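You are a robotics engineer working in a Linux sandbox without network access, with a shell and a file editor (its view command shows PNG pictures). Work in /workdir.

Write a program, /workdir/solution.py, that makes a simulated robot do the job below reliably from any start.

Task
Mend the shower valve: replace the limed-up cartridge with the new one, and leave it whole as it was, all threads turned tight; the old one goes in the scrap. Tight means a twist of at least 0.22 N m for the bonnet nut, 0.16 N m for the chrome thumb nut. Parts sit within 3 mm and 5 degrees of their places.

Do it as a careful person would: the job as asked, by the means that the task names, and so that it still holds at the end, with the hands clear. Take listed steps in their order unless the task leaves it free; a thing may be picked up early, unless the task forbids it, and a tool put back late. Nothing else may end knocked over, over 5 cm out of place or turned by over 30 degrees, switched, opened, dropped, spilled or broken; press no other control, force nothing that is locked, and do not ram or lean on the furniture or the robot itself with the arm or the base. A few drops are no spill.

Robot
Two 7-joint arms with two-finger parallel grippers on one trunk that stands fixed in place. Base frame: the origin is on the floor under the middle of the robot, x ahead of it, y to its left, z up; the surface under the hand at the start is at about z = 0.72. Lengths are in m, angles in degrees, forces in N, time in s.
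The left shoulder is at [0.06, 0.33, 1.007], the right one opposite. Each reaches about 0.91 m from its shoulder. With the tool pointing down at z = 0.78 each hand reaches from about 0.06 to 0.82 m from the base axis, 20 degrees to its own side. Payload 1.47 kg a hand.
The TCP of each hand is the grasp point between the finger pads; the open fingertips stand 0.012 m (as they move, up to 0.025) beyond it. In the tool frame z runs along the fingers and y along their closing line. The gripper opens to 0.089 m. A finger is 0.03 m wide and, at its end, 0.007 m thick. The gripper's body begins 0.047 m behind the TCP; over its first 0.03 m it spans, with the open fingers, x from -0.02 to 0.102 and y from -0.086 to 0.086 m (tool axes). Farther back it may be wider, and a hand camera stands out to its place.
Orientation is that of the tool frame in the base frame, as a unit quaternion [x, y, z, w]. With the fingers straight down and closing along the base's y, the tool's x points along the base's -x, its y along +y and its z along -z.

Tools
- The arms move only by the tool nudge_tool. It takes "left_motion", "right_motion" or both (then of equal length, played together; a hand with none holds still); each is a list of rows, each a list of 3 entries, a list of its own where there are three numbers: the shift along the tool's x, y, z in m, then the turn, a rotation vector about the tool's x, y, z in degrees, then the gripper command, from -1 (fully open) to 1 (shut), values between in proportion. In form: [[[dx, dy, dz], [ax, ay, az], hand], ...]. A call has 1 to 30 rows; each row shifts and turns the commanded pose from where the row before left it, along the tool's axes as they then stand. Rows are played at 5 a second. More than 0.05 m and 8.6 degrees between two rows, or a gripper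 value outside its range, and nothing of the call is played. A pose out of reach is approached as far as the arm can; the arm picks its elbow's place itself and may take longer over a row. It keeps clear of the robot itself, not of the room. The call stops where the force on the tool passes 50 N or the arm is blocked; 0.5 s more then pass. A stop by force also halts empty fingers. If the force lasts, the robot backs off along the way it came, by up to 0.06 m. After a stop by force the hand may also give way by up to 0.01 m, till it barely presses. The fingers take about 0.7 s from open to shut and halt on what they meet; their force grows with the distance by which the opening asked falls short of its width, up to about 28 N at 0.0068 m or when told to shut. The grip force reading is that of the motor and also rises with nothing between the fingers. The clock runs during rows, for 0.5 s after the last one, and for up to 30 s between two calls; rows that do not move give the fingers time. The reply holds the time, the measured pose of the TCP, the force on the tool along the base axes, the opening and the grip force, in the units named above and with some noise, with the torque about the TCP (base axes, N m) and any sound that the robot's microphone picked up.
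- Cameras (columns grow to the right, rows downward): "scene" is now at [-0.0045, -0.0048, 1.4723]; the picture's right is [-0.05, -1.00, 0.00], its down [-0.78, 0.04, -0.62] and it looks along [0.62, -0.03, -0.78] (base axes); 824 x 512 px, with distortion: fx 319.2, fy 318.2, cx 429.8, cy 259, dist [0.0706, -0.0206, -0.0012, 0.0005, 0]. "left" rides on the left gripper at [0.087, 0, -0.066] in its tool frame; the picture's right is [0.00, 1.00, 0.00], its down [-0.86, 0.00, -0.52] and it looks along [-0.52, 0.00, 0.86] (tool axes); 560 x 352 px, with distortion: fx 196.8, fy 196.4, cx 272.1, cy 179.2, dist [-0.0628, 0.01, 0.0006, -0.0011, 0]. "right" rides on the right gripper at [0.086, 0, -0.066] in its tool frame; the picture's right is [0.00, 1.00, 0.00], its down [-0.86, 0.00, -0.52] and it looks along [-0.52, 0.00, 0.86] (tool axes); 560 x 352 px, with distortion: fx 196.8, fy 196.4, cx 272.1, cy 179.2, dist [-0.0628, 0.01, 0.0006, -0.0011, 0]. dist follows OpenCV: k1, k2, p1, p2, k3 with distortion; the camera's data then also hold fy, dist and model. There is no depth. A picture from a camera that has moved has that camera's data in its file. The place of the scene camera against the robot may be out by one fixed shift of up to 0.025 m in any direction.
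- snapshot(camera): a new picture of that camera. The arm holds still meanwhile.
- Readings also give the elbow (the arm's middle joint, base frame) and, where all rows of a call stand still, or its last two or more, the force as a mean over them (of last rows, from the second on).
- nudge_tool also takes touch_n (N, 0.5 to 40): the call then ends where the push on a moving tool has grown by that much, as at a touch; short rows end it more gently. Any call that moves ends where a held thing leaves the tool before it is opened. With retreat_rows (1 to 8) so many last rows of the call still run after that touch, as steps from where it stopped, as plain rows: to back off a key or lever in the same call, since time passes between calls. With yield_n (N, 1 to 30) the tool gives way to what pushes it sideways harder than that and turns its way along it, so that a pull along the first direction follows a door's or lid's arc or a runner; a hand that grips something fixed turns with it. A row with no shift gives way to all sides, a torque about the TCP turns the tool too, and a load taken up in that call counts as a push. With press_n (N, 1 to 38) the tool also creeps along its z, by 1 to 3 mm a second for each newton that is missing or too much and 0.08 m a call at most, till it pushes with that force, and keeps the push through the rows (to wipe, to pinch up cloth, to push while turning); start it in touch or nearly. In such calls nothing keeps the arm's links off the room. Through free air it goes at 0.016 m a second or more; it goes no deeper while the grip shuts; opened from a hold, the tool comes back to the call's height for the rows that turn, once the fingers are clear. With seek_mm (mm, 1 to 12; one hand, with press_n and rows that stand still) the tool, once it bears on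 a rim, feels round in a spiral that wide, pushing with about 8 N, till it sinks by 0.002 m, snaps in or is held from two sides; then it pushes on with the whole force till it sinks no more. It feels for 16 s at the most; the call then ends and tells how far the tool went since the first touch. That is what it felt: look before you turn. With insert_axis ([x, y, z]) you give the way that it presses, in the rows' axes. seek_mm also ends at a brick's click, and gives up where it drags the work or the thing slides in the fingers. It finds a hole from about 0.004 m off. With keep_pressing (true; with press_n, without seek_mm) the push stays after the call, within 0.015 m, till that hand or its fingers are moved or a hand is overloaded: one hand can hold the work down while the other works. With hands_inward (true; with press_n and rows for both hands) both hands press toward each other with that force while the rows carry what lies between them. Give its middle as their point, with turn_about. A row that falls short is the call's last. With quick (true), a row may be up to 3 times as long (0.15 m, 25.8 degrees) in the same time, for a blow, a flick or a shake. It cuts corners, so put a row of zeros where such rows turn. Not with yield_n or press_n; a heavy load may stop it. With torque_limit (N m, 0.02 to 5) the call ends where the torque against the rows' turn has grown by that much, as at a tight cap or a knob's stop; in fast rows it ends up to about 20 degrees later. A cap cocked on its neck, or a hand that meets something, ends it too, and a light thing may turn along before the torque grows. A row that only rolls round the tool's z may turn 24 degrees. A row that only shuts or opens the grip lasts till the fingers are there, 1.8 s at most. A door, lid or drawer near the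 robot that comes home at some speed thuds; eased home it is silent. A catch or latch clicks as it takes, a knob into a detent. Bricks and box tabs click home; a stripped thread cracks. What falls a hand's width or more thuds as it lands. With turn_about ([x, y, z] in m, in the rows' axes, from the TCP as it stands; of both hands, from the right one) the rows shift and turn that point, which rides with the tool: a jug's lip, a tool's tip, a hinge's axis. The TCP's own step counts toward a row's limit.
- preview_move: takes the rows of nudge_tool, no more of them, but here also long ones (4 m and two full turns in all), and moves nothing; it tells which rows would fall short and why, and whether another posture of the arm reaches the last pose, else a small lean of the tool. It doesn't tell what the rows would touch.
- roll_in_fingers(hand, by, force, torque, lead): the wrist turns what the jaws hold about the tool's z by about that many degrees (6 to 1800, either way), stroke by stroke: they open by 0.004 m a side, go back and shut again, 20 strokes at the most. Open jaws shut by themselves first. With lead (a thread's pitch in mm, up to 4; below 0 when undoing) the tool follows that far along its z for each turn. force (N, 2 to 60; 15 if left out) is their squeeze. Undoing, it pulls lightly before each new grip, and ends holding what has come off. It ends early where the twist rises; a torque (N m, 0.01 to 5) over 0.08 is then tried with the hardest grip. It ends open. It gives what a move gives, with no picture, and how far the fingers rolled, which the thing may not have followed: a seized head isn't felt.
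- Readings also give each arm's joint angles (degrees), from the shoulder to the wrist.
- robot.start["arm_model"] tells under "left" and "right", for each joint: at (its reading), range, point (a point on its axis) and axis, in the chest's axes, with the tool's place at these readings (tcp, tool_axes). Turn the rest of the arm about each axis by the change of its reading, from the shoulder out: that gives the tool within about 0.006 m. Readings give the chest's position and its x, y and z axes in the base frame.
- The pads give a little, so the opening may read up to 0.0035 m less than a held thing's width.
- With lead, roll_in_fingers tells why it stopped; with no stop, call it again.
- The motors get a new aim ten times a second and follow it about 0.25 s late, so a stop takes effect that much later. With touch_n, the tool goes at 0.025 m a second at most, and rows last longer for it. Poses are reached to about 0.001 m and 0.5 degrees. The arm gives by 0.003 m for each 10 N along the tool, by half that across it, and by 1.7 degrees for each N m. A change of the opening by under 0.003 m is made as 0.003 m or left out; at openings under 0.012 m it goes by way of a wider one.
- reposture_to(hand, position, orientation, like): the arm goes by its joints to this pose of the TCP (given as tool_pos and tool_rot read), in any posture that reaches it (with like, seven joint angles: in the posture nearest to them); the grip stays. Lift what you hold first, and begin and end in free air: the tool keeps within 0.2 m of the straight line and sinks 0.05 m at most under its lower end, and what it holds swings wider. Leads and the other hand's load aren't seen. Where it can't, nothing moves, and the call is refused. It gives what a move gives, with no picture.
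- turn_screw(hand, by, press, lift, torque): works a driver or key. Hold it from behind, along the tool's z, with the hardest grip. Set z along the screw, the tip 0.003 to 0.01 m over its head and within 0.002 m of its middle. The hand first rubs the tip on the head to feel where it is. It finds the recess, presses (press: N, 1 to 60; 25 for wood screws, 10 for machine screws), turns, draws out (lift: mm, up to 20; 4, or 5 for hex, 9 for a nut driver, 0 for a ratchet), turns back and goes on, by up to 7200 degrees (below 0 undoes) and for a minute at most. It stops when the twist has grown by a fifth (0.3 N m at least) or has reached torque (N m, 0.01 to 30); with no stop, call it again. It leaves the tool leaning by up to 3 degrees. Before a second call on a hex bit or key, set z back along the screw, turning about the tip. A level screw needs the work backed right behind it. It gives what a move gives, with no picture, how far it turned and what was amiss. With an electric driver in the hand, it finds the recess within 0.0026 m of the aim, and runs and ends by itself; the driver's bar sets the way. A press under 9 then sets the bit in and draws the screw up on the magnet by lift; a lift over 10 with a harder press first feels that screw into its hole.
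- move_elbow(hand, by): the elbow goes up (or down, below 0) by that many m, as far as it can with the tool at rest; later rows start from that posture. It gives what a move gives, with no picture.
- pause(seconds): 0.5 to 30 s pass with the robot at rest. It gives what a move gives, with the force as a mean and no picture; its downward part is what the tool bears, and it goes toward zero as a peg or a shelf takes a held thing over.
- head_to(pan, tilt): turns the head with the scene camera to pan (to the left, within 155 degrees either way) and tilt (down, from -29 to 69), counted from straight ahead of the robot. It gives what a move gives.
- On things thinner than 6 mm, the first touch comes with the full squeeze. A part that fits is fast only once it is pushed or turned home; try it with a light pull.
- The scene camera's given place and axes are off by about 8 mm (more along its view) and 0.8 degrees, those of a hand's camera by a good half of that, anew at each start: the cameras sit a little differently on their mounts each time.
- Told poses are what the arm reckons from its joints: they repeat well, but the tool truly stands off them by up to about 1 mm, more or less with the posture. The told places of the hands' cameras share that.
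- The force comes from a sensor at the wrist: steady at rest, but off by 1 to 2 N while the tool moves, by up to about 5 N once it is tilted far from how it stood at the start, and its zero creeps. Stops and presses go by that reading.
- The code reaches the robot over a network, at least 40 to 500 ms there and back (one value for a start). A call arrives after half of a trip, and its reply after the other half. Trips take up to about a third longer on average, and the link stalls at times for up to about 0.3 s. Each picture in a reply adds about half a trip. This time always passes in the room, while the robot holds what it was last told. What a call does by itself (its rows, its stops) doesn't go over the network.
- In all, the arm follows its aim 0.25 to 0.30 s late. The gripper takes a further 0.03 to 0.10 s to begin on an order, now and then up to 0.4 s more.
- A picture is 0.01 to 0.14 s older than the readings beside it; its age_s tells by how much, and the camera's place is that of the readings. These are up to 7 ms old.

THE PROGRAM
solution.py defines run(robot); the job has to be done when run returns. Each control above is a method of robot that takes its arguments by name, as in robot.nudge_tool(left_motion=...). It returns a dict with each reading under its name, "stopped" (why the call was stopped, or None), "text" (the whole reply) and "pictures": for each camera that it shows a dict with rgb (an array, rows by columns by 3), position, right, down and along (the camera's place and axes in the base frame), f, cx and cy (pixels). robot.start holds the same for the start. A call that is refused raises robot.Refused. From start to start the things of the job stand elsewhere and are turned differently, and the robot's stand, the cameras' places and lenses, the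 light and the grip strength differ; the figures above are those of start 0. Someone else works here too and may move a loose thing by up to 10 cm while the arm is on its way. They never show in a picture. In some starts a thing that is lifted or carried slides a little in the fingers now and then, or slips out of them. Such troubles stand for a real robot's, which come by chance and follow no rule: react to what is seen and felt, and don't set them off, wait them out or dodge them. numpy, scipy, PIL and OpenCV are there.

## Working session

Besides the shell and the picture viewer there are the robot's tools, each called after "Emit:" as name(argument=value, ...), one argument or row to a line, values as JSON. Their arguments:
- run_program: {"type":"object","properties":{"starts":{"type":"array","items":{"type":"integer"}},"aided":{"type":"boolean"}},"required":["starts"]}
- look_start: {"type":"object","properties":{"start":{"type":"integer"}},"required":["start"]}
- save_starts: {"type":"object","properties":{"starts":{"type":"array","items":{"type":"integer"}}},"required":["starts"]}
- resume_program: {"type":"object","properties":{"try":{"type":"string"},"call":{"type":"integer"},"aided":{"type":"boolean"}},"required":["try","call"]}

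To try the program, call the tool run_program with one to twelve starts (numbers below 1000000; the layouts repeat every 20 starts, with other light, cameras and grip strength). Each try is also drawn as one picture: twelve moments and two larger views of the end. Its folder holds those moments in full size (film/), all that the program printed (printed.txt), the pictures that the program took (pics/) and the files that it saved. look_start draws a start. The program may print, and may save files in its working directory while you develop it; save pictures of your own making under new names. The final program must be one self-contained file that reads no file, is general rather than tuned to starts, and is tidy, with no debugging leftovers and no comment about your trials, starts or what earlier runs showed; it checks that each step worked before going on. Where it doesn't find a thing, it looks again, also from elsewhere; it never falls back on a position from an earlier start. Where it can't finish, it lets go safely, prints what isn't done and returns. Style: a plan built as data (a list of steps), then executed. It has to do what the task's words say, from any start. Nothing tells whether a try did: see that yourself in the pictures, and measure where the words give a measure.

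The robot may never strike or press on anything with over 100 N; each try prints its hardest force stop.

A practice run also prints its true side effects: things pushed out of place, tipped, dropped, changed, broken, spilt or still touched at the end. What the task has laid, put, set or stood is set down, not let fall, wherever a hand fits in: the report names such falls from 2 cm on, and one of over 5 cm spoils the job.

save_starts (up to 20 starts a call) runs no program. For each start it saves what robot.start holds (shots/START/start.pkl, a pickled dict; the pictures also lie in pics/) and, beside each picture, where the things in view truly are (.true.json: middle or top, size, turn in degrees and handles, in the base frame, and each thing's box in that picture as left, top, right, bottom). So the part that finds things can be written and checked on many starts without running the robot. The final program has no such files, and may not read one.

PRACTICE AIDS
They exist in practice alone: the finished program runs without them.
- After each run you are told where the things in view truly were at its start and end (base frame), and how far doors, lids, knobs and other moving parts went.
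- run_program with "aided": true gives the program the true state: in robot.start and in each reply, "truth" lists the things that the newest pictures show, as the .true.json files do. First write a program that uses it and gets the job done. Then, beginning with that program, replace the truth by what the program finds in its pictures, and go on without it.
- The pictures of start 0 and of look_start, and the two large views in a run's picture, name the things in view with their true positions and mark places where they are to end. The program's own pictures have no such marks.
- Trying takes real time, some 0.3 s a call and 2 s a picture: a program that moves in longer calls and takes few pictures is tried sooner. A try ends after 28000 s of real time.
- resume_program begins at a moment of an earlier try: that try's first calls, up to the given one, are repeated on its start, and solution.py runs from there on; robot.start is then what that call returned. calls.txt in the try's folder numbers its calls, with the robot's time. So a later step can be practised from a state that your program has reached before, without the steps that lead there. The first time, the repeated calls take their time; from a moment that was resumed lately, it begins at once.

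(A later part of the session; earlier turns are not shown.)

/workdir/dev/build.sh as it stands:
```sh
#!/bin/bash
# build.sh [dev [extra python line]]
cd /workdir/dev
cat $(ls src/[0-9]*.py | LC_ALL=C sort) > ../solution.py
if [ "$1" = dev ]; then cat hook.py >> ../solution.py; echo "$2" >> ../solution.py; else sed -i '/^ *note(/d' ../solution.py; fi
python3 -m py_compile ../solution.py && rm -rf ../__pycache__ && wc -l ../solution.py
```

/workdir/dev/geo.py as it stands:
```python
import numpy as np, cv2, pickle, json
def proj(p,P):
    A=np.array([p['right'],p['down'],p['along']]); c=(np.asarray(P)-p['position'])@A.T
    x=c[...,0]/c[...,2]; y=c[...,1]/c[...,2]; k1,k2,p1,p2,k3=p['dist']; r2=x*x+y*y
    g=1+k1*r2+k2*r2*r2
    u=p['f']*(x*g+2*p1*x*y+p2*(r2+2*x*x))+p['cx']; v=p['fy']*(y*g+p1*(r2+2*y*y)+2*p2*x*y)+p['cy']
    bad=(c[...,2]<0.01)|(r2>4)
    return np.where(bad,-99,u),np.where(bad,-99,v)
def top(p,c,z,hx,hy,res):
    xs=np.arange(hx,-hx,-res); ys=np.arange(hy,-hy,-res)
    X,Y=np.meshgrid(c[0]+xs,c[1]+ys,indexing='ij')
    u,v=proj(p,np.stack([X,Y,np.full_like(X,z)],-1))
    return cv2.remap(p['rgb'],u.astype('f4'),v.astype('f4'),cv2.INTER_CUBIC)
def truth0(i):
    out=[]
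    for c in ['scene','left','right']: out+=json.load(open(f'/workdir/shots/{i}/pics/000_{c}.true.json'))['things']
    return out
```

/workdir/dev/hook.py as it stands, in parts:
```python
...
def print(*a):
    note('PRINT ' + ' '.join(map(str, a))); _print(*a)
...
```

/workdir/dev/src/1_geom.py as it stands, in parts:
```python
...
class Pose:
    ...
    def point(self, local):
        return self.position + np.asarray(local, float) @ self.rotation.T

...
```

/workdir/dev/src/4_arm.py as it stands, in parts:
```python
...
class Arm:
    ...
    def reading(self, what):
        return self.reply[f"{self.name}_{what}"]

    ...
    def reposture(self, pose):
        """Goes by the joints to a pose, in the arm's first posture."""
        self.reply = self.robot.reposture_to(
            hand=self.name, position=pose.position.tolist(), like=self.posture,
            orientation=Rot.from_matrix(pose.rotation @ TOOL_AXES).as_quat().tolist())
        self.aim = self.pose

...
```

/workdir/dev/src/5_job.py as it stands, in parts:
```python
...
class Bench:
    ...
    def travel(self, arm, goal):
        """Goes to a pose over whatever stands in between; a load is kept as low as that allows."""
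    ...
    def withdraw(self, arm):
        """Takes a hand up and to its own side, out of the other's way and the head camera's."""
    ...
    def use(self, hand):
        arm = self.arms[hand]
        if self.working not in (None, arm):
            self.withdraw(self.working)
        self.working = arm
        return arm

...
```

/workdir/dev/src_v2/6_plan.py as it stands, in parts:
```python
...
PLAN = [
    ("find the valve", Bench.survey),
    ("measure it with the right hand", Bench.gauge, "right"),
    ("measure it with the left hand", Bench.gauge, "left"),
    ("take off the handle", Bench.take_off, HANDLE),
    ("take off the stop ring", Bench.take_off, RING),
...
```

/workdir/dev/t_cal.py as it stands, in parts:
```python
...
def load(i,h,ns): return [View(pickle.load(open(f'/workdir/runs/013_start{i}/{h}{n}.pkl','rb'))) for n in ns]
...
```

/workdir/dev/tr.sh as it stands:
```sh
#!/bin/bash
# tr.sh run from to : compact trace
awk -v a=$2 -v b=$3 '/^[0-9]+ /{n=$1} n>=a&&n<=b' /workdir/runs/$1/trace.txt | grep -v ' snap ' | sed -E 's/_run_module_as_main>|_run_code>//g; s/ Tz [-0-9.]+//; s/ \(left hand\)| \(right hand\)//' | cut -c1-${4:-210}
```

```bash
cd /workdir/dev; cat t_rg.py; cat ld.py
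```

```text
from ld import *
for part,lies in ((LEFT_NUT,[(180,0),(90,0),(53,0),(20,0),(160,0)]),(RING,[(90,0),(20,0)]),(BONNET,[(180,0),(90,0),(20,0)]),(HANDLE,[(180,0),(160,0),(90,109),(90,-109),(90,0),(90,180),(20,0)]),(PLATE,[(16,0),(30,0)]),(NEW_CARTRIDGE,[(90,0),(97,0),(78,0),(50,0)])):
    for tilt,spin in lies:
        pose=lying(part,[0,0,0,30,tilt,spin]); pose=pose.raised(-part.bottom(pose)); t=time.time()
        O=sorted(regrips(part,pose),key=lambda o:o[0])
        if not O: print(part.name,tilt,spin,'NONE'); continue
        cost,hand,w,end=O[0]; held=hand.inverse()@pose; c=[c for c in part.clasps if c.width==w][0]
        laid=Pose(rotation=turn_y(end))@held; tips=Pose(rotation=turn_y(end)).point([[x,0,-fingertips(w)] for x in (-.015,.015)])[:,2].min()
        r=hand.rotation; u=held.point(c.centre)
        print('%-15s t%3d s%4d cost %.2f pitch %4.0f roll %3.0f end %4.0f -> tilt %3.0f  u %5.1f deep %5.1f drop %5.1f w %.0f n %d %.1fs'%(part.name,tilt,spin,cost,bearing([r[2,2],-r[2,0]]),np.degrees(np.arcsin(r[2,1])),end,laid.tilt,u[0]*1e3,(u[2]+fingertips(w))*1e3,(part.bottom(laid)-tips)*1e3,w*1e3,len(O),time.time()-t))
import glob,pickle,time,sys,os,json
for _f in sorted(glob.glob('/workdir/dev/src/[0-9]*.py')): exec(compile(open(_f).read(),_f,'exec'))
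from geo import truth0
NOTES=[]
def note(t): NOTES.append(t)
def L(run,n,m=np.zeros(6)): return View(pickle.load(open(f'/workdir/runs/{run}/{n}.pkl','rb')),m)
def crop(v,o,c=None,half=45,S=5):
    px=v.project(o[:,:3]); c=px.mean(0) if c is None else c
    M=np.array([[S,0,(half-c[0])*S],[0,S,(half-c[1])*S]],float)
    im=cv2.warpAffine(np.ascontiguousarray(v.picture['rgb']),M,(int(2*half*S),int(2*half*S)),flags=cv2.INTER_CUBIC)
    for q in (px-c+half)*S: cv2.circle(im,(int(round(q[0])),int(round(q[1]))),1,(0,255,0),-1)
    return im
def save(T,cols,name='a'):
    while len(T)%cols: T.append(T[0]*0)
    cv2.imwrite(f'/workdir/pics/{name}.png',np.vstack([np.hstack(T[k:k+cols]) for k in range(0,len(T),cols)])[:,:,::-1])
ST=[1,2,3,4,5,6,7,8,9,10,13,14]
def P(run,n):
    d=pickle.load(open(f'/workdir/runs/{run}/p{int(n):03d}.pkl','rb')); d['rgb']=cv2.imdecode(d['rgb'],1)
    v=View(d,d.get('mount',np.zeros(6))); v.d=d; v.n=int(n); v.run=run; return v
def snaps(run,who):
    return [int(l.split()[0]) for l in open(f'/workdir/runs/{run}/trace.txt') if ' snap ' in l and l.strip().endswith(who)]
PARTS={p.name:p for p in AS_FOUND+(NEW_CARTRIDGE,)}
TN={'handle':'shower handle','left thumb nut':'chrome thumb nut','right thumb nut':'chrome thumb nut','old cartridge':'limed-up cartridge'}
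def hand_of(v,h):
    r=v.d['readings']; return Pose(r[h+'_tool_pos'],rotation=Rot.from_quat(r[h+'_tool_rot']).as_matrix()@TOOL_AXES)
def truth_of(v,part,near):
    T=[t for t in v.d['truth'] or [] if t['name']==TN.get(part.name,part.name)]
    if not T: return None
    t=min(T,key=lambda t:np.linalg.norm(np.array(t['centre'])-near)); yaw=t['yaw']+90
    off=0.02 if part is HANDLE else 0.002 if 'cartridge' in part.name else 0
    p=Pose(np.array(t['centre'])+off*heading(yaw)-(0,0,part.height/2),yaw); p.tilt=t.get('tilt'); return p
def part_of(v): return [p for n,p in PARTS.items() if v.d['step'].endswith(n)][0]
```

```bash
cd /workdir/dev; ./tr.sh 025_start4 52 88 330; echo; ./tr.sh 025_start7 1790 1815 330
```

```text
      * close [0.1848, 0.4562, 0.7345, 1.4841, 0.0001, -1.4907] 0.12
53 t138 l examine>sightings>travel p 0.2125 0.3884 0.8223 e -0.3 0.0 104.6 F 0.0 -0.2 0.4 g 0.0884 0 j7 -55 
54 t140 l examine>sightings>travel p 0.2112 0.3785 0.8226 e -0.3 0.1 81.8 F 0.5 0.0 0.4 g 0.0884 0 j7 -71 
56 t142 l examine>sightings>travel p 0.2061 0.3715 0.8240 e 0.4 0.0 112.0 F 0.5 0.0 0.4 g 0.0884 0 j7 -34 left hand out of reach, approached as far as the arm can: row 6 (row 6: joint 2, 4 at its end (1 is at the shoulder); short by 0.005 m and 8.0 degrees)
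      * PRINT take off the handle: the left arm was stopped on its way
57 t144 l back_off p 0.2061 0.3706 0.8490 e 0.4 0.0 112.0 F 0.3 0.2 0.1 g 0.0884 0 j7 -32 left hand out of reach, approached as far as the arm can: row 6 (row 6: the arm would meet the robot's body; short by 0.004 m and 0.0 degrees)
58 t145 l clear_hands>withdraw>travel p 0.2060 0.3706 0.8490 e 0.4 0.0 112.0 F 0.3 0.2 0.1 g 0.0884 0 j7 -32 left hand out of reach, approached as far as the arm can: row 1 (row 1: the arm would meet the robot's body; short by 0.018 m and 0.0 degrees)
      * PRINT take off the handle: the left arm was stopped on its way
59 t146 l back_off p 0.2060 0.3706 0.8490 e 0.4 0.0 112.0 F 0.5 0.1 0.2 g 0.0884 0 j7 -32 left hand out of reach, approached as far as the arm can: row 1 (row 1: the arm would meet the robot's body; short by 0.005 m and 0.0 degrees)
60 t147 l clear_hands>withdraw>travel p 0.2060 0.3706 0.8490 e 0.4 0.0 112.0 F 0.4 0.3 0.2 g 0.0884 0 j7 -32 left hand out of reach, approached as far as the arm can: row 1 (row 1: the arm would meet the robot's body; short by 0.018 m and 0.0 degrees)
      * PRINT take off the handle: the left arm was stopped on its way
61 t148 l back_off p 0.2060 0.3706 0.8490 e 0.4 0.0 112.0 F 0.4 0.1 0.2 g 0.0884 0 j7 -32 left hand out of reach, approached as far as the arm can: row 1 (row 1: the arm would meet the robot's body; short by 0.005 m and 0.0 degrees)
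62 t149 l clear_hands>withdraw>travel p 0.2060 0.3706 0.8490 e 0.4 0.0 112.0 F 0.5 0.2 0.1 g 0.0884 0 j7 -32 left hand out of reach, approached as far as the arm can: row 1 (row 1: the arm would meet the robot's body; short by 0.018 m and 0.0 degrees)
      * PRINT take off the handle: the left arm was stopped on its way
63 t150 l back_off p 0.2060 0.3706 0.8490 e 0.4 0.0 112.0 F 0.4 0.2 0.3 g 0.0884 0 j7 -32 left hand out of reach, approached as far as the arm can: row 1 (row 1: the arm would meet the robot's body; short by 0.005 m and 0.0 degrees)
      * PRINT TROUBLE take off the handle 5 attempts failed
64 t151 l clear_hands>withdraw>travel p 0.2060 0.3706 0.8490 e 0.4 0.0 112.0 F 0.4 0.2 0.2 g 0.0884 0 j7 -32 left hand out of reach, approached as far as the arm can: row 1 (row 1: the arm would meet the robot's body; short by 0.018 m and 0.0 degrees)
65 t152 l give_up>back_off p 0.2060 0.3706 0.8490 e 0.4 0.0 112.0 F 0.4 0.2 0.3 g 0.0884 0 j7 -32 left hand out of reach, approached as far as the arm can: row 1 (row 1: the arm would meet the robot's body; short by 0.005 m and 0.0 degrees)
66 t152 l clear_hands>withdraw>travel p 0.2060 0.3706 0.8490 e 0.4 0.0 112.0 F 0.4 0.2 0.1 g 0.0884 0 j7 -32 left hand out of reach, approached as far as the arm can: row 1 (row 1: the arm would meet the robot's body; short by 0.018 m and 0.0 degrees)
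67 t153 l give_up>back_off p 0.2060 0.3706 0.8490 e 0.4 0.0 112.0 F 0.4 0.1 0.2 g 0.0884 0 j7 -32 left hand out of reach, approached as far as the arm can: row 1 (row 1: the arm would meet the robot's body; short by 0.005 m and 0.0 degrees)
== again 0 handle
== take off the stop ring
68 t155 l lift_off>grip>jaws p 0.2060 0.3706 0.8490 e 0.4 0.0 112.0 F 0.4 0.3 0.2 g 0.0484 0 j7 -32 
69 t159 l lift_off>grip>travel p 0.3741 0.0002 0.8819 e -0.1 -0.2 89.8 F 0.1 0.4 0.1 g 0.0484 0 j7 -16 
70 t161 l lift_off>grip>feel p 0.3745 -0.0002 0.8510 e -0.1 -0.2 89.9 F 0.1 0.3 0.2 g 0.0484 0 j7 -14 
71 t162 l lift_off>grip>settle p 0.3744 -0.0001 0.8499 e -0.2 -0.3 89.9 F 0.3 0.3 0.0 g 0.0484 0 j7 -14 
72 t163 l lift_off>grip>settle p 0.3744 -0.0001 0.8500 e -0.2 -0.3 89.9 F 0.4 0.3 0.0 g 0.0484 0 j7 -14 
73 t164 l lift_off>grip>settle p 0.3755 -0.0001 0.8509 e -0.2 -0.3 89.9 F -0.2 0.5 0.2 g 0.0484 0 j7 -14 
74 t165 l lift_off>grip>jaws p 0.3754 -0.0001 0.8509 e -0.2 -0.3 89.9 F -0.4 0.5 0.6 g 0.0316 27 j7 -14 
75 t168 l lift_off>lift_clear>feel p 0.3754 -0.0007 0.8936 e -0.2 -0.3 89.9 F 0.2 0.2 0.0 g 0.0316 28 j7 -17 
        T stop ring 0.376 -0.001 0.872 y-90 t0
      * DROP stop ring at row 17 of 24
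76 t174 l put_aside>set_down>travel p 0.3918 0.3509 0.7937 e -0.3 -0.2 89.8 F 0.2 -0.1 -0.1 g 0.0000 23 j7 -49 
        T stop ring 0.390 0.281 0.725 y-90 t0
      * PRINT take off the stop ring: the stop ring slipped out of the fingers
77 t176 l back_off>jaws p 0.3918 0.3509 0.7937 e -0.3 -0.2 89.8 F 0.3 -0.1 0.0 g 0.0140 0 j7 -49 
78 t178 l back_off p 0.3924 0.3507 0.8338 e -0.2 -0.1 89.9 F -0.1 -0.2 0.0 g 0.0140 0 j7 -52 
79 t183 l clear_hands>withdraw>travel p 0.3315 0.4199 1.0505 e 0.3 0.0 120.0 F 0.1 -0.4 0.0 g 0.0140 0 j7 -39 
      * posture off [ 48. -18. -26.  -3. -25.  14.  29.]
      * changes [(0.945, [0.396, 0.282]), (0.378, [0.207, 0.582]), (0.352, [0.207, 0.525]), (0.329, [0.207, 0.549]), (0.288, [0.207, 0.408]), (0.099, [0.585, 0.432])]
81 t185 l search>leads>jaws p 0.3311 0.4199 1.0505 e 0.3 0.0 120.0 F -0.1 0.2 -0.2 g 0.0888 0 j7 -39 
82 t190 l examine>sightings>travel p 0.4073 0.3085 0.8101 e 0.4 0.2 68.7 F 0.0 -0.5 0.0 g 0.0888 0 j7 -65 
84 t194 l examine>sightings>travel p 0.3682 0.2847 0.8106 e 0.0 -0.1 173.5 F 0.1 0.2 0.3 g 0.0888 0 j7 31 
86 t198 l examine>sightings>travel p 0.4011 0.2536 0.8102 e -0.4 -0.1 -81.6 F 0.2 -0.1 -0.1 g 0.0888 0 j7 120 
        T bonnet nut 0.375 0.000 0.789 y-90 t0
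      * close [0.3898, 0.281, 0.7251, 1.5599, -0.0, 0.0] 0.91
== again 0 stop ring
88 t206 l locate>look_for>travel p 0.3890 0.3599 0.8106 e 0.2 -0.2 91.6 F 0.0 0.0 0.0 g 0.0888 0 j7 -51 
```

```bash
cd /workdir/dev; ./tr.sh 025_start4 615 632 330; echo; ./tr.sh 025_start5 340 358 330; echo;  ./tr.sh 025_start5 3030 3044 330
```

```text
615 t1896 l lift_off>grip>jaws p 0.3714 -0.0121 0.9333 e 0.1 0.1 -112.4 F 0.6 0.5 0.3 g 0.0560 0 j7 81 
616 t1902 l lift_off>grip>travel p 0.3747 -0.0009 0.8710 e 0.0 0.0 89.8 F 1.0 0.5 0.1 g 0.0560 0 j7 -57 
617 t1905 l lift_off>grip>feel p 0.3749 -0.0006 0.8346 e 0.0 -0.2 89.8 F 0.8 0.6 0.3 g 0.0560 0 j7 -62 
618 t1906 l lift_off>grip>settle p 0.3749 -0.0008 0.8337 e 0.0 0.0 89.8 F 0.8 0.8 0.4 g 0.0560 0 j7 -62 
619 t1907 l lift_off>grip>jaws p 0.3750 -0.0005 0.8337 e 0.0 0.0 89.8 F 0.7 1.0 0.2 g 0.0404 28 j7 -62 
620 t1910 l lift_off>lift_clear>feel p 0.3748 -0.0005 0.8964 e 0.0 0.0 89.8 F 0.5 0.3 -2.1 g 0.0404 28 j7 -54 
      * DROP face plate at row 14 of 25
621 t1916 l put_aside>set_down>travel p 0.3641 0.2984 0.7946 e -0.1 0.1 89.7 F 0.5 0.6 0.3 g 0.0000 21 j7 -100 
      * PRINT take off the face plate: the face plate slipped out of the fingers
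622 t1917 l back_off>jaws p 0.3641 0.2984 0.7946 e -0.1 0.1 89.7 F 0.5 0.5 0.3 g 0.0140 0 j7 -100 
623 t1920 l back_off p 0.3637 0.2985 0.8341 e -0.1 0.1 89.7 F 0.8 0.5 -0.1 g 0.0140 0 j7 -102 
624 t1925 l clear_hands>withdraw>travel p 0.3297 0.4209 1.0503 e -0.1 -0.1 120.0 F 0.7 0.2 0.5 g 0.0140 0 j7 -96 
      * posture off [ 126.   83. -143.   -1.   25.    2.  -28.]
625 t1929 l clear_hands>withdraw>reposture p 0.3302 0.4200 1.0501 e -0.3 -0.0 119.9 F 0.5 0.6 0.0 g 0.0140 0 j7 -68 
      * changes [(0.828, [0.378, 0.258]), (0.545, [0.306, 0.258]), (0.464, [0.411, 0.207]), (0.417, [0.42, 0.297]), (0.392, [0.354, 0.486]), (0.298, [0.366, -0.246])]
627 t1931 l search>leads>jaws p 0.3295 0.4198 1.0498 e -0.2 0.0 119.7 F 0.3 0.7 0.1 g 0.0884 0 j7 -68 
628 t1936 l examine>sightings>travel p 0.3827 0.2698 0.8503 e 0.3 0.3 65.0 F 0.6 0.2 0.3 g 0.0884 0 j7 -100 
630 t1940 l examine>sightings>travel p 0.3643 0.2597 0.8497 e 0.2 -0.2 170.0 F 0.8 0.3 0.2 g 0.0884 0 j7 1 
632 t1944 l examine>sightings>travel p 0.3783 0.2445 0.8494 e -0.2 -0.2 -85.1 F 0.1 0.1 0.5 g 0.0884 0 j7 102 

340 t1148 l leads>sightings>travel p 0.4557 -0.0658 0.9500 e 0.3 0.1 40.7 F -0.1 -0.3 0.0 g 0.0883 0 j7 -55 
342 t1153 l leads>sightings>travel p 0.4936 -0.0641 0.9502 e 0.1 -0.1 145.8 F -0.3 -0.2 -0.3 g 0.0883 0 j7 43 
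344 t1158 l leads>sightings>travel p 0.4815 -0.0271 0.9499 e -0.1 0.1 -109.1 F 0.1 -0.3 -0.4 g 0.0883 0 j7 146 
      * wide [([0.461, 0.042, 0.788, 291.071, 42.105, 0.0], 0.46), ([0.428, 0.075, 0.731, 328.736, 23.831, 0.0], 0.45), ([0.479, 0.017, 0.823, 272.342, 87.824, -0.0], 0.41), ([0.519, 0.072, 0.735, 253.594, 43.62, -0.0], 0.38)]
346 t1168 l examine>sightings>travel p 0.4794 0.0618 0.8983 e 0.1 0.3 46.4 F -0.3 -0.3 0.1 g 0.0883 0 j7 -54 
347 t1170 l examine>sightings>travel p 0.4794 0.0617 0.8629 e 0.1 0.3 46.4 F -0.2 -0.3 -0.3 g 0.0883 0 j7 -54 
349 t1174 l examine>sightings>travel p 0.4348 0.0550 0.8632 e -0.1 -0.1 151.0 F 0.2 0.0 -0.2 g 0.0883 0 j7 56 
351 t1179 l examine>sightings>travel p 0.4529 0.0134 0.8635 e -0.4 0.0 -103.9 F 0.0 -0.2 -0.3 g 0.0883 0 j7 158 
      * close [0.4763, 0.0579, 0.7372, 0.9764, 92.4896, -0.0] 0.35
353 t1188 l examine>sightings>travel p 0.4937 0.0787 0.8521 e 0.2 0.2 48.2 F -0.1 -0.2 -0.1 g 0.0883 0 j7 -55 
354 t1190 l examine>sightings>travel p 0.4934 0.0783 0.8407 e 0.2 0.2 48.2 F 0.2 0.2 -0.3 g 0.0883 0 j7 -55 
356 t1194 l examine>sightings>travel p 0.4484 0.0707 0.8404 e -0.1 -0.0 153.1 F 0.3 -0.6 -0.2 g 0.0883 0 j7 55 
358 t1199 l examine>sightings>travel p 0.4685 0.0296 0.8415 e -0.3 0.1 -101.8 F -0.2 -0.2 -0.2 g 0.0883 0 j7 159 
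```

```bash
cd /workdir/runs; f(){ sed -n "$2,$3p" $1/trace.txt | grep -v ' snap ' | sed -E 's/_run_module_as_main>|_run_code>//g; s/ Tz [-0-9.]+//; s/out of reach, approached as far as the arm can//' | cut -c1-260; echo; }; f 025_start4 56 72; f 025_start4 617 628; f 025_start5 335 355; f 025_start5 3025 3043; f 025_start7 1790 1811
```

```text
      * PRINT take off the handle: the handle slipped out of the fingers
42 t97 l back_off>jaws p 0.3640 0.1164 0.8765 e 0.0 0.1 46.8 F -0.5 0.2 -0.1 g 0.0140 0 j7 -103 
43 t100 l back_off p 0.3640 0.1165 0.9170 e 0.0 0.1 46.8 F 0.5 -0.2 0.1 g 0.0140 0 j7 -104 
44 t104 l clear_hands>withdraw>travel p 0.3306 0.4201 1.0509 e -0.1 0.1 120.0 F -0.1 0.0 -0.1 g 0.0140 0 j7 -77 
      * posture off [-16.   2.  12.  -0.   8.  -1.  -8.]
        T limed-up cartridge 0.372 0.000 0.806 y-90 t0
      * changes [(0.422, [0.207, 0.504]), (0.395, [0.207, 0.354]), (0.332, [0.219, 0.462]), (0.275, [0.21, 0.381]), (0.114, [0.21, 0.597]), (0.107, [0.495, 0.426])]
46 t106 l search>leads>jaws p 0.3307 0.4197 1.0509 e -0.1 -0.1 119.9 F 0.1 0.0 -0.1 g 0.0884 0 j7 -77 
47 t111 l examine>sightings>travel p 0.1987 0.5259 0.8225 e -0.3 -0.0 114.9 F 0.0 0.1 0.4 g 0.0884 0 j7 -99 
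49 t116 l examine>sightings>travel p 0.1905 0.4892 0.8230 e -0.1 -0.1 -140.5 F 0.3 0.3 0.1 g 0.0884 0 j7 -5 
51 t120 l examine>sightings>travel p 0.2287 0.4906 0.8229 e -0.1 0.1 -35.6 F 0.2 0.1 -0.3 g 0.0884 0 j7 90 
      * close [0.1848, 0.4562, 0.7345, 1.4841, 0.0001, -1.4907] 0.12
53 t138 l examine>sightings>travel p 0.2125 0.3884 0.8223 e -0.3 0.0 104.6 F 0.0 -0.2 0.4 g 0.0884 0 j7 -55 

      * PRINT again 0 right thumb nut: the right thumb nut slipped out of the fingers
437 t1415 r back_off>jaws p 0.3645 -0.2936 0.8306 e 0.2 -0.2 -90.2 F 0.5 -0.4 -0.4 g 0.0140 0 j7 -76 
438 t1417 r back_off p 0.3646 -0.2935 0.8710 e 0.2 -0.2 -90.2 F 0.2 -0.3 -0.5 g 0.0140 0 j7 -76 
439 t1422 r clear_hands>withdraw>travel p 0.3309 -0.4206 1.0498 e -0.1 0.2 -119.8 F 0.4 -0.3 -0.3 g 0.0140 0 j7 -64 
      * posture off [-19.   6.  11.   1.  10.  -4. -11.]
      * changes [(0.367, [0.354, 0.486]), (0.358, [0.207, 0.561]), (0.284, [0.207, 0.405]), (0.272, [0.384, -0.282]), (0.175, [0.21, 0.612]), (0.086, [0.486, 0.312])]
441 t1424 r search>leads>jaws p 0.3310 -0.4204 1.0498 e -0.1 0.2 -119.7 F 0.4 -0.5 -0.3 g 0.0888 0 j7 -64 
442 t1430 r examine>sightings>travel p 0.1714 0.2949 1.0516 e -0.0 -0.1 -131.6 F 0.4 -0.3 -0.4 g 0.0888 0 j7 42 right hand : row 26 (row 26: the arm would meet the other arm; short by 0.036 m and 0.0 degrees)
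      * PRINT again 0 right thumb nut: the right arm was stopped on its way
443 t1432 r back_off p 0.1715 0.2940 1.0922 e -0.2 0.1 -131.6 F 0.6 -0.3 -0.3 g 0.0888 0 j7 38 
444 t1438 r clear_hands>withdraw>travel p 0.3285 -0.4201 1.0470 e -0.3 0.2 -120.0 F 0.4 -0.5 0.0 g 0.0888 0 j7 -65 

      * close [0.6224, 0.2181, 0.7357, 112.7195, 180.0, 0.558] 0.12
249 t863 l examine>sightings>travel p 0.7099 0.3495 0.8214 e -0.0 0.3 74.5 F -0.2 -0.4 -0.4 g 0.0888 0 j7 -80 
251 t868 l examine>sightings>travel p 0.6799 0.3264 0.8226 e 0.1 -0.1 179.8 F 0.0 -0.2 -0.1 g 0.0888 0 j7 27 
253 t872 l examine>sightings>travel p 0.7099 0.3029 0.8217 e -0.3 -0.2 -75.4 F -0.1 -0.1 -0.5 g 0.0888 0 j7 125 
      * close [0.7137, 0.2979, 0.7816, 183.407, 91.1806, 189.1482] 0.24
255 t894 l leads>sightings>travel p 0.5273 0.0371 0.9511 e 0.0 0.0 109.3 F -0.1 -0.8 0.1 g 0.0888 0 j7 -8 
256 t896 l leads>sightings>travel p 0.4562 -0.0659 0.9517 e 0.1 0.2 40.7 F -0.2 -0.3 0.0 g 0.0888 0 j7 -61 
258 t901 l leads>sightings>travel p 0.4942 -0.0643 0.9509 e 0.3 -0.3 145.7 F 0.3 -0.2 -0.1 g 0.0888 0 j7 33 
260 t906 l leads>sightings>travel p 0.4828 -0.0277 0.9515 e -0.0 -0.3 -109.1 F -0.1 -0.5 0.3 g 0.0888 0 j7 131 
      * wide [([0.652, -0.04, 0.742, 285.132, 98.318, 2.532], 0.34), ([0.425, -0.068, 0.762, 299.936, 153.344, -105.19], 0.31), ([0.5, -0.113, 0.751, 273.027, 142.334, 169.301], 0.3), ([0.458, 0.045, 0.765, 183.364, 85.79, -108.461], 0.3)]
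262 t942 l examine>sightings>travel p 0.6050 -0.0184 0.9503 e -0.2 0.2 50.2 F -0.6 0.1 -0.1 g 0.0888 0 j7 -70 left hand : row 28 (row 28: joint 1 at its end (1 is at the shoulder); short by 0.01 m and 7.0 degrees)
      * PRINT again 0 handle: the left arm was stopped on its way
263 t944 l back_off p 0.6058 -0.0164 0.9559 e -0.3 0.1 50.3 F -0.3 -0.1 -0.4 g 0.0888 0 j7 -71 left hand : row 2 (row 2: joint 1 at its end (1 is at the shoulder); short by 0.005 m and 0.0 degrees)
264 t945 l clear_hands>withdraw>travel p 0.6053 -0.0160 0.9624 e -0.3 0.1 50.3 F 0.0 -0.3 0.0 g 0.0888 0 j7 -71 left hand : row 1 (row 1: joint 1 at its end (1 is at the shoulder); short by 0.012 m and 0.0 degrees)

2413 t8113 l examine>sightings>travel p 0.6228 0.0576 0.9470 e 0.1 0.3 23.4 F -0.4 -0.1 -0.3 g 0.0888 0 j7 -102 
2415 t8115 l examine>sightings>travel p 0.6210 0.0609 0.9476 e -0.1 0.3 38.2 F 0.3 -0.6 0.0 g 0.0888 0 j7 -87 
      * close [0.6152, -0.0142, 0.7417, 94.5025, 93.6847, 0.0] 0.53
2417 t8122 l examine>sightings>travel p 0.6229 -0.0011 0.9502 e 0.0 0.1 48.7 F 0.2 -0.3 0.0 g 0.0888 0 j7 -75 
2419 t8123 l examine>sightings>travel p 0.6237 0.0010 0.9561 e -0.2 0.1 49.2 F -0.1 -0.4 0.1 g 0.0888 0 j7 -75 left hand : row 1 (row 1: joint 1 at its end (1 is at the shoulder); short by 0.01 m and 0.0 degrees)
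2421 t8125 l examine>sightings>travel p 0.6243 0.0005 0.9554 e -0.3 -0.0 47.3 F -0.2 -0.7 -0.5 g 0.0888 0 j7 -77 left hand : row 2 (row 2: joint 1 at its end (1 is at the shoulder); short by 0.004 m and 6.0 degrees)
      * close [0.6154, -0.0132, 0.7383, 96.0466, 84.8151, -0.0] 0.58
      * regrip 2.73 awk 3.43 tilt 19 width 0.012 end 6.0
2423 t8132 l recover>turn_up>jaws p 0.6244 0.0006 0.9555 e -0.2 0.1 47.4 F 0.1 -0.5 -0.1 g 0.0237 0 j7 -77 
2424 t8134 l recover>turn_up>travel p 0.6247 0.0021 0.9608 e -0.2 0.1 47.3 F 0.1 -0.6 -0.1 g 0.0237 0 j7 -77 left hand : row 1 (row 1: joint 1 at its end (1 is at the shoulder); short by 0.005 m and 0.0 degrees)
      * PRINT put the old cartridge in the scrap: the left arm was stopped on its way
2425 t8135 l back_off p 0.6249 0.0038 0.9659 e -0.4 0.3 47.6 F -0.3 -0.4 0.0 g 0.0237 0 j7 -77 left hand : row 2 (row 2: joint 1 at its end (1 is at the shoulder); short by 0.005 m and 0.0 degrees)
2426 t8136 l clear_hands>withdraw>travel p 0.6235 0.0062 0.9770 e -0.4 0.3 47.6 F -0.1 -0.1 0.2 g 0.0237 0 j7 -78 left hand : row 1 (row 1: joint 1 at its end (1 is at the shoulder); short by 0.017 m and 0.0 degrees)

1357 t3955 l turn_up>lay_down>release p 0.6057 0.4591 0.7711 e 0.3 0.0 -59.7 F 1.1 -1.4 0.0 g 0.0548 0 j7 81 
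1358 t3962 l clear_hands>withdraw>travel p 0.4209 0.4314 1.0487 e -0.0 0.5 179.9 F 1.3 -1.5 0.0 g 0.0548 0 j7 9 
1359 t3964 l clear_hands>withdraw>travel p 0.3295 0.4178 1.0489 e -0.2 0.3 120.3 F 1.4 -1.4 0.1 g 0.0548 0 j7 -37 
      * posture off [ 36. -18. -17.  -2. -19.  13.  24.]
        T stop ring 0.547 0.222 0.725 y-87 t0
      * changes [(1.039, [0.609, 0.464]), (0.833, [0.582, 0.455]), (0.659, [0.624, -0.718]), (0.61, [0.54, -0.667]), (0.589, [0.558, 0.35]), (0.487, [0.57, -0.706])]
1361 t3966 l search>leads>jaws p 0.3296 0.4179 1.0489 e -0.1 0.4 120.3 F 1.3 -1.4 0.0 g 0.0888 0 j7 -37 
1362 t3970 l examine>sightings>travel p 0.6089 0.4764 0.8500 e -0.2 -0.0 86.2 F 0.9 -1.4 0.4 g 0.0888 0 j7 -74 
1364 t3974 l examine>sightings>travel p 0.5950 0.4612 0.8496 e -0.1 0.2 -168.6 F 1.4 -1.4 0.2 g 0.0888 0 j7 27 
1366 t3979 l examine>sightings>travel p 0.6136 0.4515 0.8496 e 0.3 -0.1 -63.8 F 1.3 -1.3 0.3 g 0.0888 0 j7 125 
      * close [0.6049, 0.4599, 0.7298, -3.4613, -0.0001, -0.0] 0.80
== undo the bonnet nut
1368 t3983 l lift_off>grip>jaws p 0.6135 0.4515 0.8495 e 0.2 -0.0 -63.9 F 1.3 -1.4 0.3 g 0.0689 0 j7 125 
1369 t3989 l lift_off>grip>travel p 0.5299 -0.0836 0.8575 e 0.0 0.2 96.9 F 1.4 -1.4 0.2 g 0.0689 0 j7 -8 left hand : row 27 (row 27: joint 1 at its end (1 is at the shoulder); short by 0.018 m and 6.0 degrees)
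      * PRINT undo the bonnet nut: the left arm was stopped on its way
1370 t3990 l back_off p 0.5310 -0.0820 0.8681 e -0.1 -0.1 97.0 F 1.1 -1.4 0.0 g 0.0689 0 j7 -9 left hand : row 3 (row 3: joint 1 at its end (1 is at the shoulder); short by 0.004 m and 0.0 degrees)
1371 t3991 l lift_off>grip>jaws p 0.5309 -0.0821 0.8680 e -0.1 -0.1 97.0 F 1.0 -1.3 0.0 g 0.0689 0 j7 -9 
1372 t3992 l lift_off>grip>travel p 0.5318 -0.0803 0.8819 e -0.1 0.2 97.5 F 1.4 -1.4 0.2 g 0.0689 0 j7 -9 left hand : row 2 (row 2: joint 1 at its end (1 is at the shoulder); short by 0.013 m and 0.0 degrees)
```

```bash
cd /workdir/dev; cat > t_jt.py <<'E'
import glob,pickle,numpy as np,sys
def J(run):
    out=[]
    for f in sorted(glob.glob(f'/workdir/runs/{run}/p*.pkl'),key=lambda f:int(f.split('/p')[-1][:-4])):
        d=pickle.load(open(f,'rb')); r=d['readings']
        out.append((int(f.split('/p')[-1][:-4]),r['left_joint angles'],r['right_joint angles'],r['left_tool_pos'],r['left_elbow'],r['right_tool_pos'],r['right_elbow']))
    return out
if __name__=='__main__':
  for run in sorted(glob.glob('/workdir/runs/019*'))+sorted(glob.glob('/workdir/runs/025*')):
    o=J(run.split('/')[-1])
    if not o: continue
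    for k in (1,2):
        a=np.array([x[k] for x in o]); print(run[-12:],'LR'[k-1],a.min(0).round().astype(int),a.max(0).round().astype(int))
E
python3 t_jt.py; python3 - <<'E'
import pickle
d=pickle.load(open('/workdir/shots/1/start.pkl','rb'))
import pprint
m=d['arm_model']['left']
pprint.pprint(m,width=200)
E
```

```text
/019_start32 L [   1  -94 -111   96  -86   39  -89] [160  26  13 150  22 114 129]
/019_start32 R [ 14 -57 -40 101 -32  34 -94] [ 70  17 -17 154  11  96 121]
/019_start33 L [   2  -98 -160  108  -86   36  -93] [159  42  16 149  13 114 134]
/019_start33 R [ 26 -63 -65 111 -37  39 -94] [100  10 -13 159  12 100 130]
/019_start34 L [-11 -43 -40  63 -15  39 -98] [ 62  40  14 137  24  84 118]
/019_start34 R [  29  -82 -119   76  -48   44 -101] [161  44 -20 136  38 120 104]
/019_start35 L [  -2  -97 -101   96  -89   39  -95] [144  30  13 142  29 113 125]
/019_start35 R [-80 -55 -34  89 -25  45 -89] [ 61  28 104 137  65  89 127]
/019_start36 L [ -17  -95 -106   96  -86   25 -130] [158  29  14 150  27 114 129]
/019_start36 R [ -88  -57  -39   90  -32   37 -101] [ 69  30 116 153  30  94 122]
/019_start37 L [  29  -91 -116   78  -87   56  -98] [162  29 -20 136  23 114 111]
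/019_start37 R [ -34  -59  -48   90  -34   34 -101] [ 75  30  29 145  24  97 109]
/019_start38 L [   7  -98 -114   94  -87   46  -84] [171  23  11 152  17 116 129]
/019_start38 R [-146  -54  -38   97  -29   40 -121] [ 61  50 146 153  36  93 119]
/019_start39 L [   0  -95 -160  109  -86   36  -94] [140  42  20 151  14 113 128]
/019_start39 R [-81 -49 -32 108 -24  40 -92] [ 54  20 120 160  37  88 135]
/019_start43 L [ -7 -44 -38  59 -16  39 -90] [ 61  43  16 137  25  85 121]
/019_start43 R [ -39  -59  -56   62  -34   37 -107] [ 72  52  39 137  34  96  98]
/019_start44 L [  5 -95 -91 115 -84  51 -85] [147   1  23 158   4 117 136]
/019_start44 R [ -18  -53  -36  116  -28   37 -111] [ 58   2  40 173  13  91 137]
/019_start47 L [ -17  -46  -62   65  -20   35 -141] [ 70  42  28 142  27  87 129]
/019_start47 R [ -50  -54  -38   71  -30   33 -108] [ 62  49  50 145  15  93 108]
/019_start51 L [   1  -92 -111   95  -84   48  -89] [160  26  14 150  23 113 129]
/019_start51 R [ -82  -68  -33  101  -28   43 -107] [ 53  28  92 146  73  89 125]
s/025_start0 L [ -25  -64 -142   50  -64   36 -126] [150  60  13 156  54 101 126]
s/025_start0 R [ -18  -58  -74   93  -33   35 -121] [ 71  48  13 142  48  96 111]
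s/025_start4 L [ -57 -104 -106   69  -75   32 -112] [151  55  25 181  55 103 139]
s/025_start4 R [ -26  -71  -85  119  -58   32 -109] [ 79   3  42 165  12 107 136]
s/025_start5 L [   2  -90 -152   59  -83   32 -130] [175  66  -9 160  62 116 159]
s/025_start5 R [  -5  -78 -130   82  -72   33 -115] [168  53  17 150  43 115 143]
s/025_start7 L [  -8  -63 -131   51  -66   33 -121] [133  65   6 150  51 100 134]
s/025_start7 R [ -20  -78 -139   65  -75   34 -122] [159  61   6 143  54 115 146]
{'at': [83.1, -36.03, -50.37, 126.5, -27.5, 79.61, -135.85],
 'axis': [[0.0, 0.0, -1.0], [0.9928, 0.1201, 0.0], [0.0706, -0.5839, -0.8088], [0.5585, 0.6949, -0.453], [-0.7064, 0.6847, 0.1794], [0.6962, 0.7179, 0.0014], [-0.0017, -0.0003, 1.0]],
 'point': [[0.06, 0.33, 0.0], [0.06, 0.33, 0.0], [0.0393, 0.5011, 0.237], [0.0827, 0.479, 0.2567], [0.3583, 0.2616, 0.2629], [0.3583, 0.2616, 0.2629], [0.4131, 0.2087, 0.166]],
 'range': [[-175.0, 175.0], [-116.0, 118.0], [-175.0, 175.0], [-3.0, 181.0], [-175.0, 175.0], [-95.0, 178.0], [-175.0, 175.0]],
 'slides': [False, False, False, False, False, False, False],
 'tcp': [0.4133, 0.2088, 0.0162],
 'tool_axes': [[-1.0, -0.0005, -0.0017], [-0.0005, 1.0, 0.0003], [0.0017, 0.0003, -1.0]]}
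```

```bash
cd /workdir/dev; python3 - <<'E'
from t_jt import *
np.set_printoptions(suppress=True,linewidth=200)
o=J('019_start38')
for x in o[::2]: print(x[0],np.round(x[1]).astype(int),np.round(x[3],2),np.round(x[4],2),'|',np.round(x[2]).astype(int),np.round(x[5],2),np.round(x[6],2))
print()
o=J('025_start5')
for x in o:
    if 180<x[0]<270: print(x[0],np.round(x[1]).astype(int),np.round(x[3],2),np.round(x[4],2))
E
```

```text
4 [  7 -41 -18 136 -12  84 -66] [0.33 0.42 1.05] [-0.09  0.36  1.26] | [ 28 -48 -31 135 -22  88 -53] [ 0.33 -0.42  1.05] [-0.09 -0.44  1.24]
8 [  7 -41 -18 136 -12  84 -66] [0.33 0.42 1.05] [-0.09  0.36  1.26] | [ 43   8 -20 111   3  62 -98] [ 0.52 -0.13  0.95] [ 0.14 -0.28  1.29]
12 [  7 -41 -18 136 -12  84 -66] [0.33 0.42 1.05] [-0.09  0.36  1.26] | [ 58  -1 -19 128   0  53  39] [ 0.41 -0.05  0.91] [ 0.1 -0.3  1.3]
21 [ 30  11  10  94  -2  74 -49] [ 0.47 -0.01  1.02] [0.15 0.27 1.28] | [ 41 -54 -38 135 -29  93 -45] [ 0.33 -0.42  1.05] [-0.08 -0.49  1.21]
25 [ 33  21  11 100  -4  60 -45] [ 0.47 -0.05  0.91] [0.18 0.24 1.26] | [ 41 -54 -38 135 -29  93 -45] [ 0.33 -0.42  1.05] [-0.08 -0.49  1.21]
29 [ 52  21 -10 100   4  60 129] [ 0.47 -0.05  0.91] [0.16 0.22 1.26] | [ 41 -54 -38 135 -29  93 -45] [ 0.33 -0.42  1.05] [-0.08 -0.49  1.21]
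155 [ 41 -54 -37 134 -29  93 -45] [0.33 0.42 1.05] [-0.08  0.49  1.21] | [-136  -31  120  111   33   56 -121] [ 0.58 -0.41  0.86] [ 0.22 -0.24  1.24]
179 [  85  -30 -110  131  -40   46  -41] [0.46 0.52 0.81] [0.1  0.49 1.25] | [-49 -42  22 136  14  84 -94] [ 0.33 -0.42  1.05] [-0.03 -0.2   1.26]
210 [ 97 -58 -75 133 -57  79 -39] [0.45 0.28 0.9 ] [0.14 0.56 1.17] | [-49 -42  22 136  14  84 -94] [ 0.33 -0.42  1.05] [-0.03 -0.2   1.26]
233 [ 74 -79 -42 130 -46 116 -20] [0.33 0.42 1.05] [0.02 0.61 1.1 ] | [-70 -23  74 153  36  40 -42] [ 0.4  -0.33  0.81] [ 0.07 -0.22  1.28]
278 [ 66 -98 -79 138 -87 103 -35] [0.39 0.52 0.81] [-0.01  0.62  0.98] | [-35 -40  12 137   8  82 -87] [ 0.33 -0.42  1.05] [-0.05 -0.24  1.26]
323 [ 81 -38 -91 143 -53  50  14] [0.44 0.39 0.81] [0.08 0.52 1.24] | [-35 -40  12 137   8  82 -87] [ 0.33 -0.42  1.05] [-0.05 -0.24  1.26]
344 [ 63 -52 -68 152 -53  67  35] [0.38 0.37 0.86] [0.   0.55 1.2 ] | [-35 -40  12 137   8  82 -87] [ 0.33 -0.42  1.05] [-0.05 -0.24  1.26]
367 [154 -41 -93 108 -43  75  44] [ 0.43 -0.02  0.94] [0.26 0.37 1.23] | [-35 -40  12 137   8  82 -87] [ 0.33 -0.42  1.05] [-0.05 -0.24  1.26]

189 [ 58 -67 -42 133 -39 103 -32] [0.33 0.42 1.05] [-0.04  0.56  1.16]
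192 [ 147  -70 -108   70  -65   81  -78] [0.72 0.28 0.82] [0.32 0.44 1.09]
194 [ 144  -61 -115   82  -56   72   30] [0.68 0.26 0.82] [0.3  0.45 1.13]
196 [ 158  -58 -130   71  -43   70  129] [0.71 0.24 0.82] [0.32 0.39 1.14]
198 [ 133  -70 -107   73  -65   80  -80] [0.7  0.42 0.82] [0.29 0.5  1.09]
200 [ 132  -59 -116   85  -55   71   28] [0.68 0.39 0.82] [0.27 0.5  1.14]
202 [ 145  -55 -132   75  -42   68  127] [0.71 0.37 0.82] [0.3  0.45 1.15]
204 [ 126  -64 -100  104  -67   75  -67] [0.6  0.28 0.82] [0.26 0.52 1.13]
206 [ 126  -49 -107  113  -54   63   37] [0.57 0.26 0.82] [0.24 0.49 1.19]
208 [ 143  -40 -124  107  -40   55  135] [0.6  0.23 0.82] [0.25 0.42 1.21]
210 [105 -61 -92 126 -67  72 -62] [0.51 0.31 0.82] [0.18 0.57 1.15]
212 [103 -43 -95 134 -54  57  40] [0.48 0.29 0.82] [0.16 0.52 1.22]
214 [ 122  -25 -113  129  -33   45  132] [0.51 0.27 0.82] [0.18 0.42 1.26]
229 [ 52 -61 -41 134 -36  98 -37] [0.33 0.42 1.05] [-0.06  0.54  1.18]
232 [ 148  -67 -113   70  -60   78  -80] [0.72 0.28 0.82] [0.32 0.44 1.1 ]
234 [ 149  -55 -124   82  -47   67   26] [0.68 0.26 0.82] [0.3  0.43 1.15]
236 [ 162  -54 -138   72  -36   67  125] [0.71 0.24 0.82] [0.32 0.38 1.15]
238 [ 134  -67 -112   73  -60   78  -81] [0.7  0.42 0.82] [0.29 0.5  1.1 ]
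240 [ 134  -55 -122   85  -49   68   25] [0.68 0.39 0.82] [0.27 0.48 1.15]
242 [ 149  -52 -139   76  -34   65  123] [0.71 0.37 0.82] [0.3  0.43 1.16]
244 [ 127  -60 -103  105  -62   71  -69] [0.6  0.27 0.82] [0.26 0.51 1.14]
246 [ 129  -44 -112  113  -49   59   34] [0.57 0.26 0.82] [0.23 0.47 1.2 ]
248 [ 149  -35 -132  107  -32   52  131] [0.6  0.23 0.82] [0.25 0.4  1.23]
250 [ 140  -68 -111   73  -62   78  -80] [0.71 0.35 0.82] [0.3  0.47 1.1 ]
252 [ 140  -56 -120   85  -50   68   27] [0.68 0.33 0.82] [0.28 0.46 1.15]
254 [ 155  -52 -138   75  -35   65  125] [0.71 0.3  0.82] [0.31 0.4  1.15]
257 [167 -55 -92  92 -55  87 -61] [ 0.46 -0.07  0.95] [0.31 0.33 1.17]
259 [ 174  -45 -109   86  -42   80   33] [ 0.49 -0.06  0.95] [0.28 0.31 1.2 ]
261 [ 168  -32 -115   97  -30   71  131] [ 0.48 -0.03  0.95] [0.24 0.32 1.25]
```

```bash
cd /workdir/dev; cat > x_elbow.py <<'E'
def _j(arm,t): print(t,np.round(arm.reading('joint angles')).astype(int),np.round(arm.reading('tool_pos'),2),np.round(arm.reading('elbow'),2),arm.reply['stopped'],'OOR' if 'out of reach' in arm.reply['text'] else '')
def _go(self,lift):
    arm=self.use('left'); print('--- lift',lift)
    def up():
        if lift:
            arm.reply=self.robot.move_elbow(hand='left',by=0.3); _j(arm,'   elbow'); print('     ',[l for l in arm.reply['text'].split('\n') if not l.startswith(('left_','right_','chest','head','time'))])
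    for (x,y),yaw in (((-0.04,0.41),90),((0.045,0.51),60),((-0.04,0.5),120),((-0.01,0.26),90),((0.3,0.3),-80)):
        for p in (Pose(self.valve.point([x,y,0.1]),yaw),Pose(self.valve.point([0,0,0.2]),90)):
            try: self.travel(arm,p)
            except Setback as e: print(e)
            _j(arm,'at'); 
            if p.z<self.valve.z+0.15: up()
    self.withdraw(arm); _j(arm,'home'); arm.reposture(arm.aim); _j(arm,'home')
PLAN[1:]=[('a',_go,0),('b',_go,1)]
E
./build.sh dev "$(cat x_elbow.py)"
```

```text
1745 ../solution.py
```

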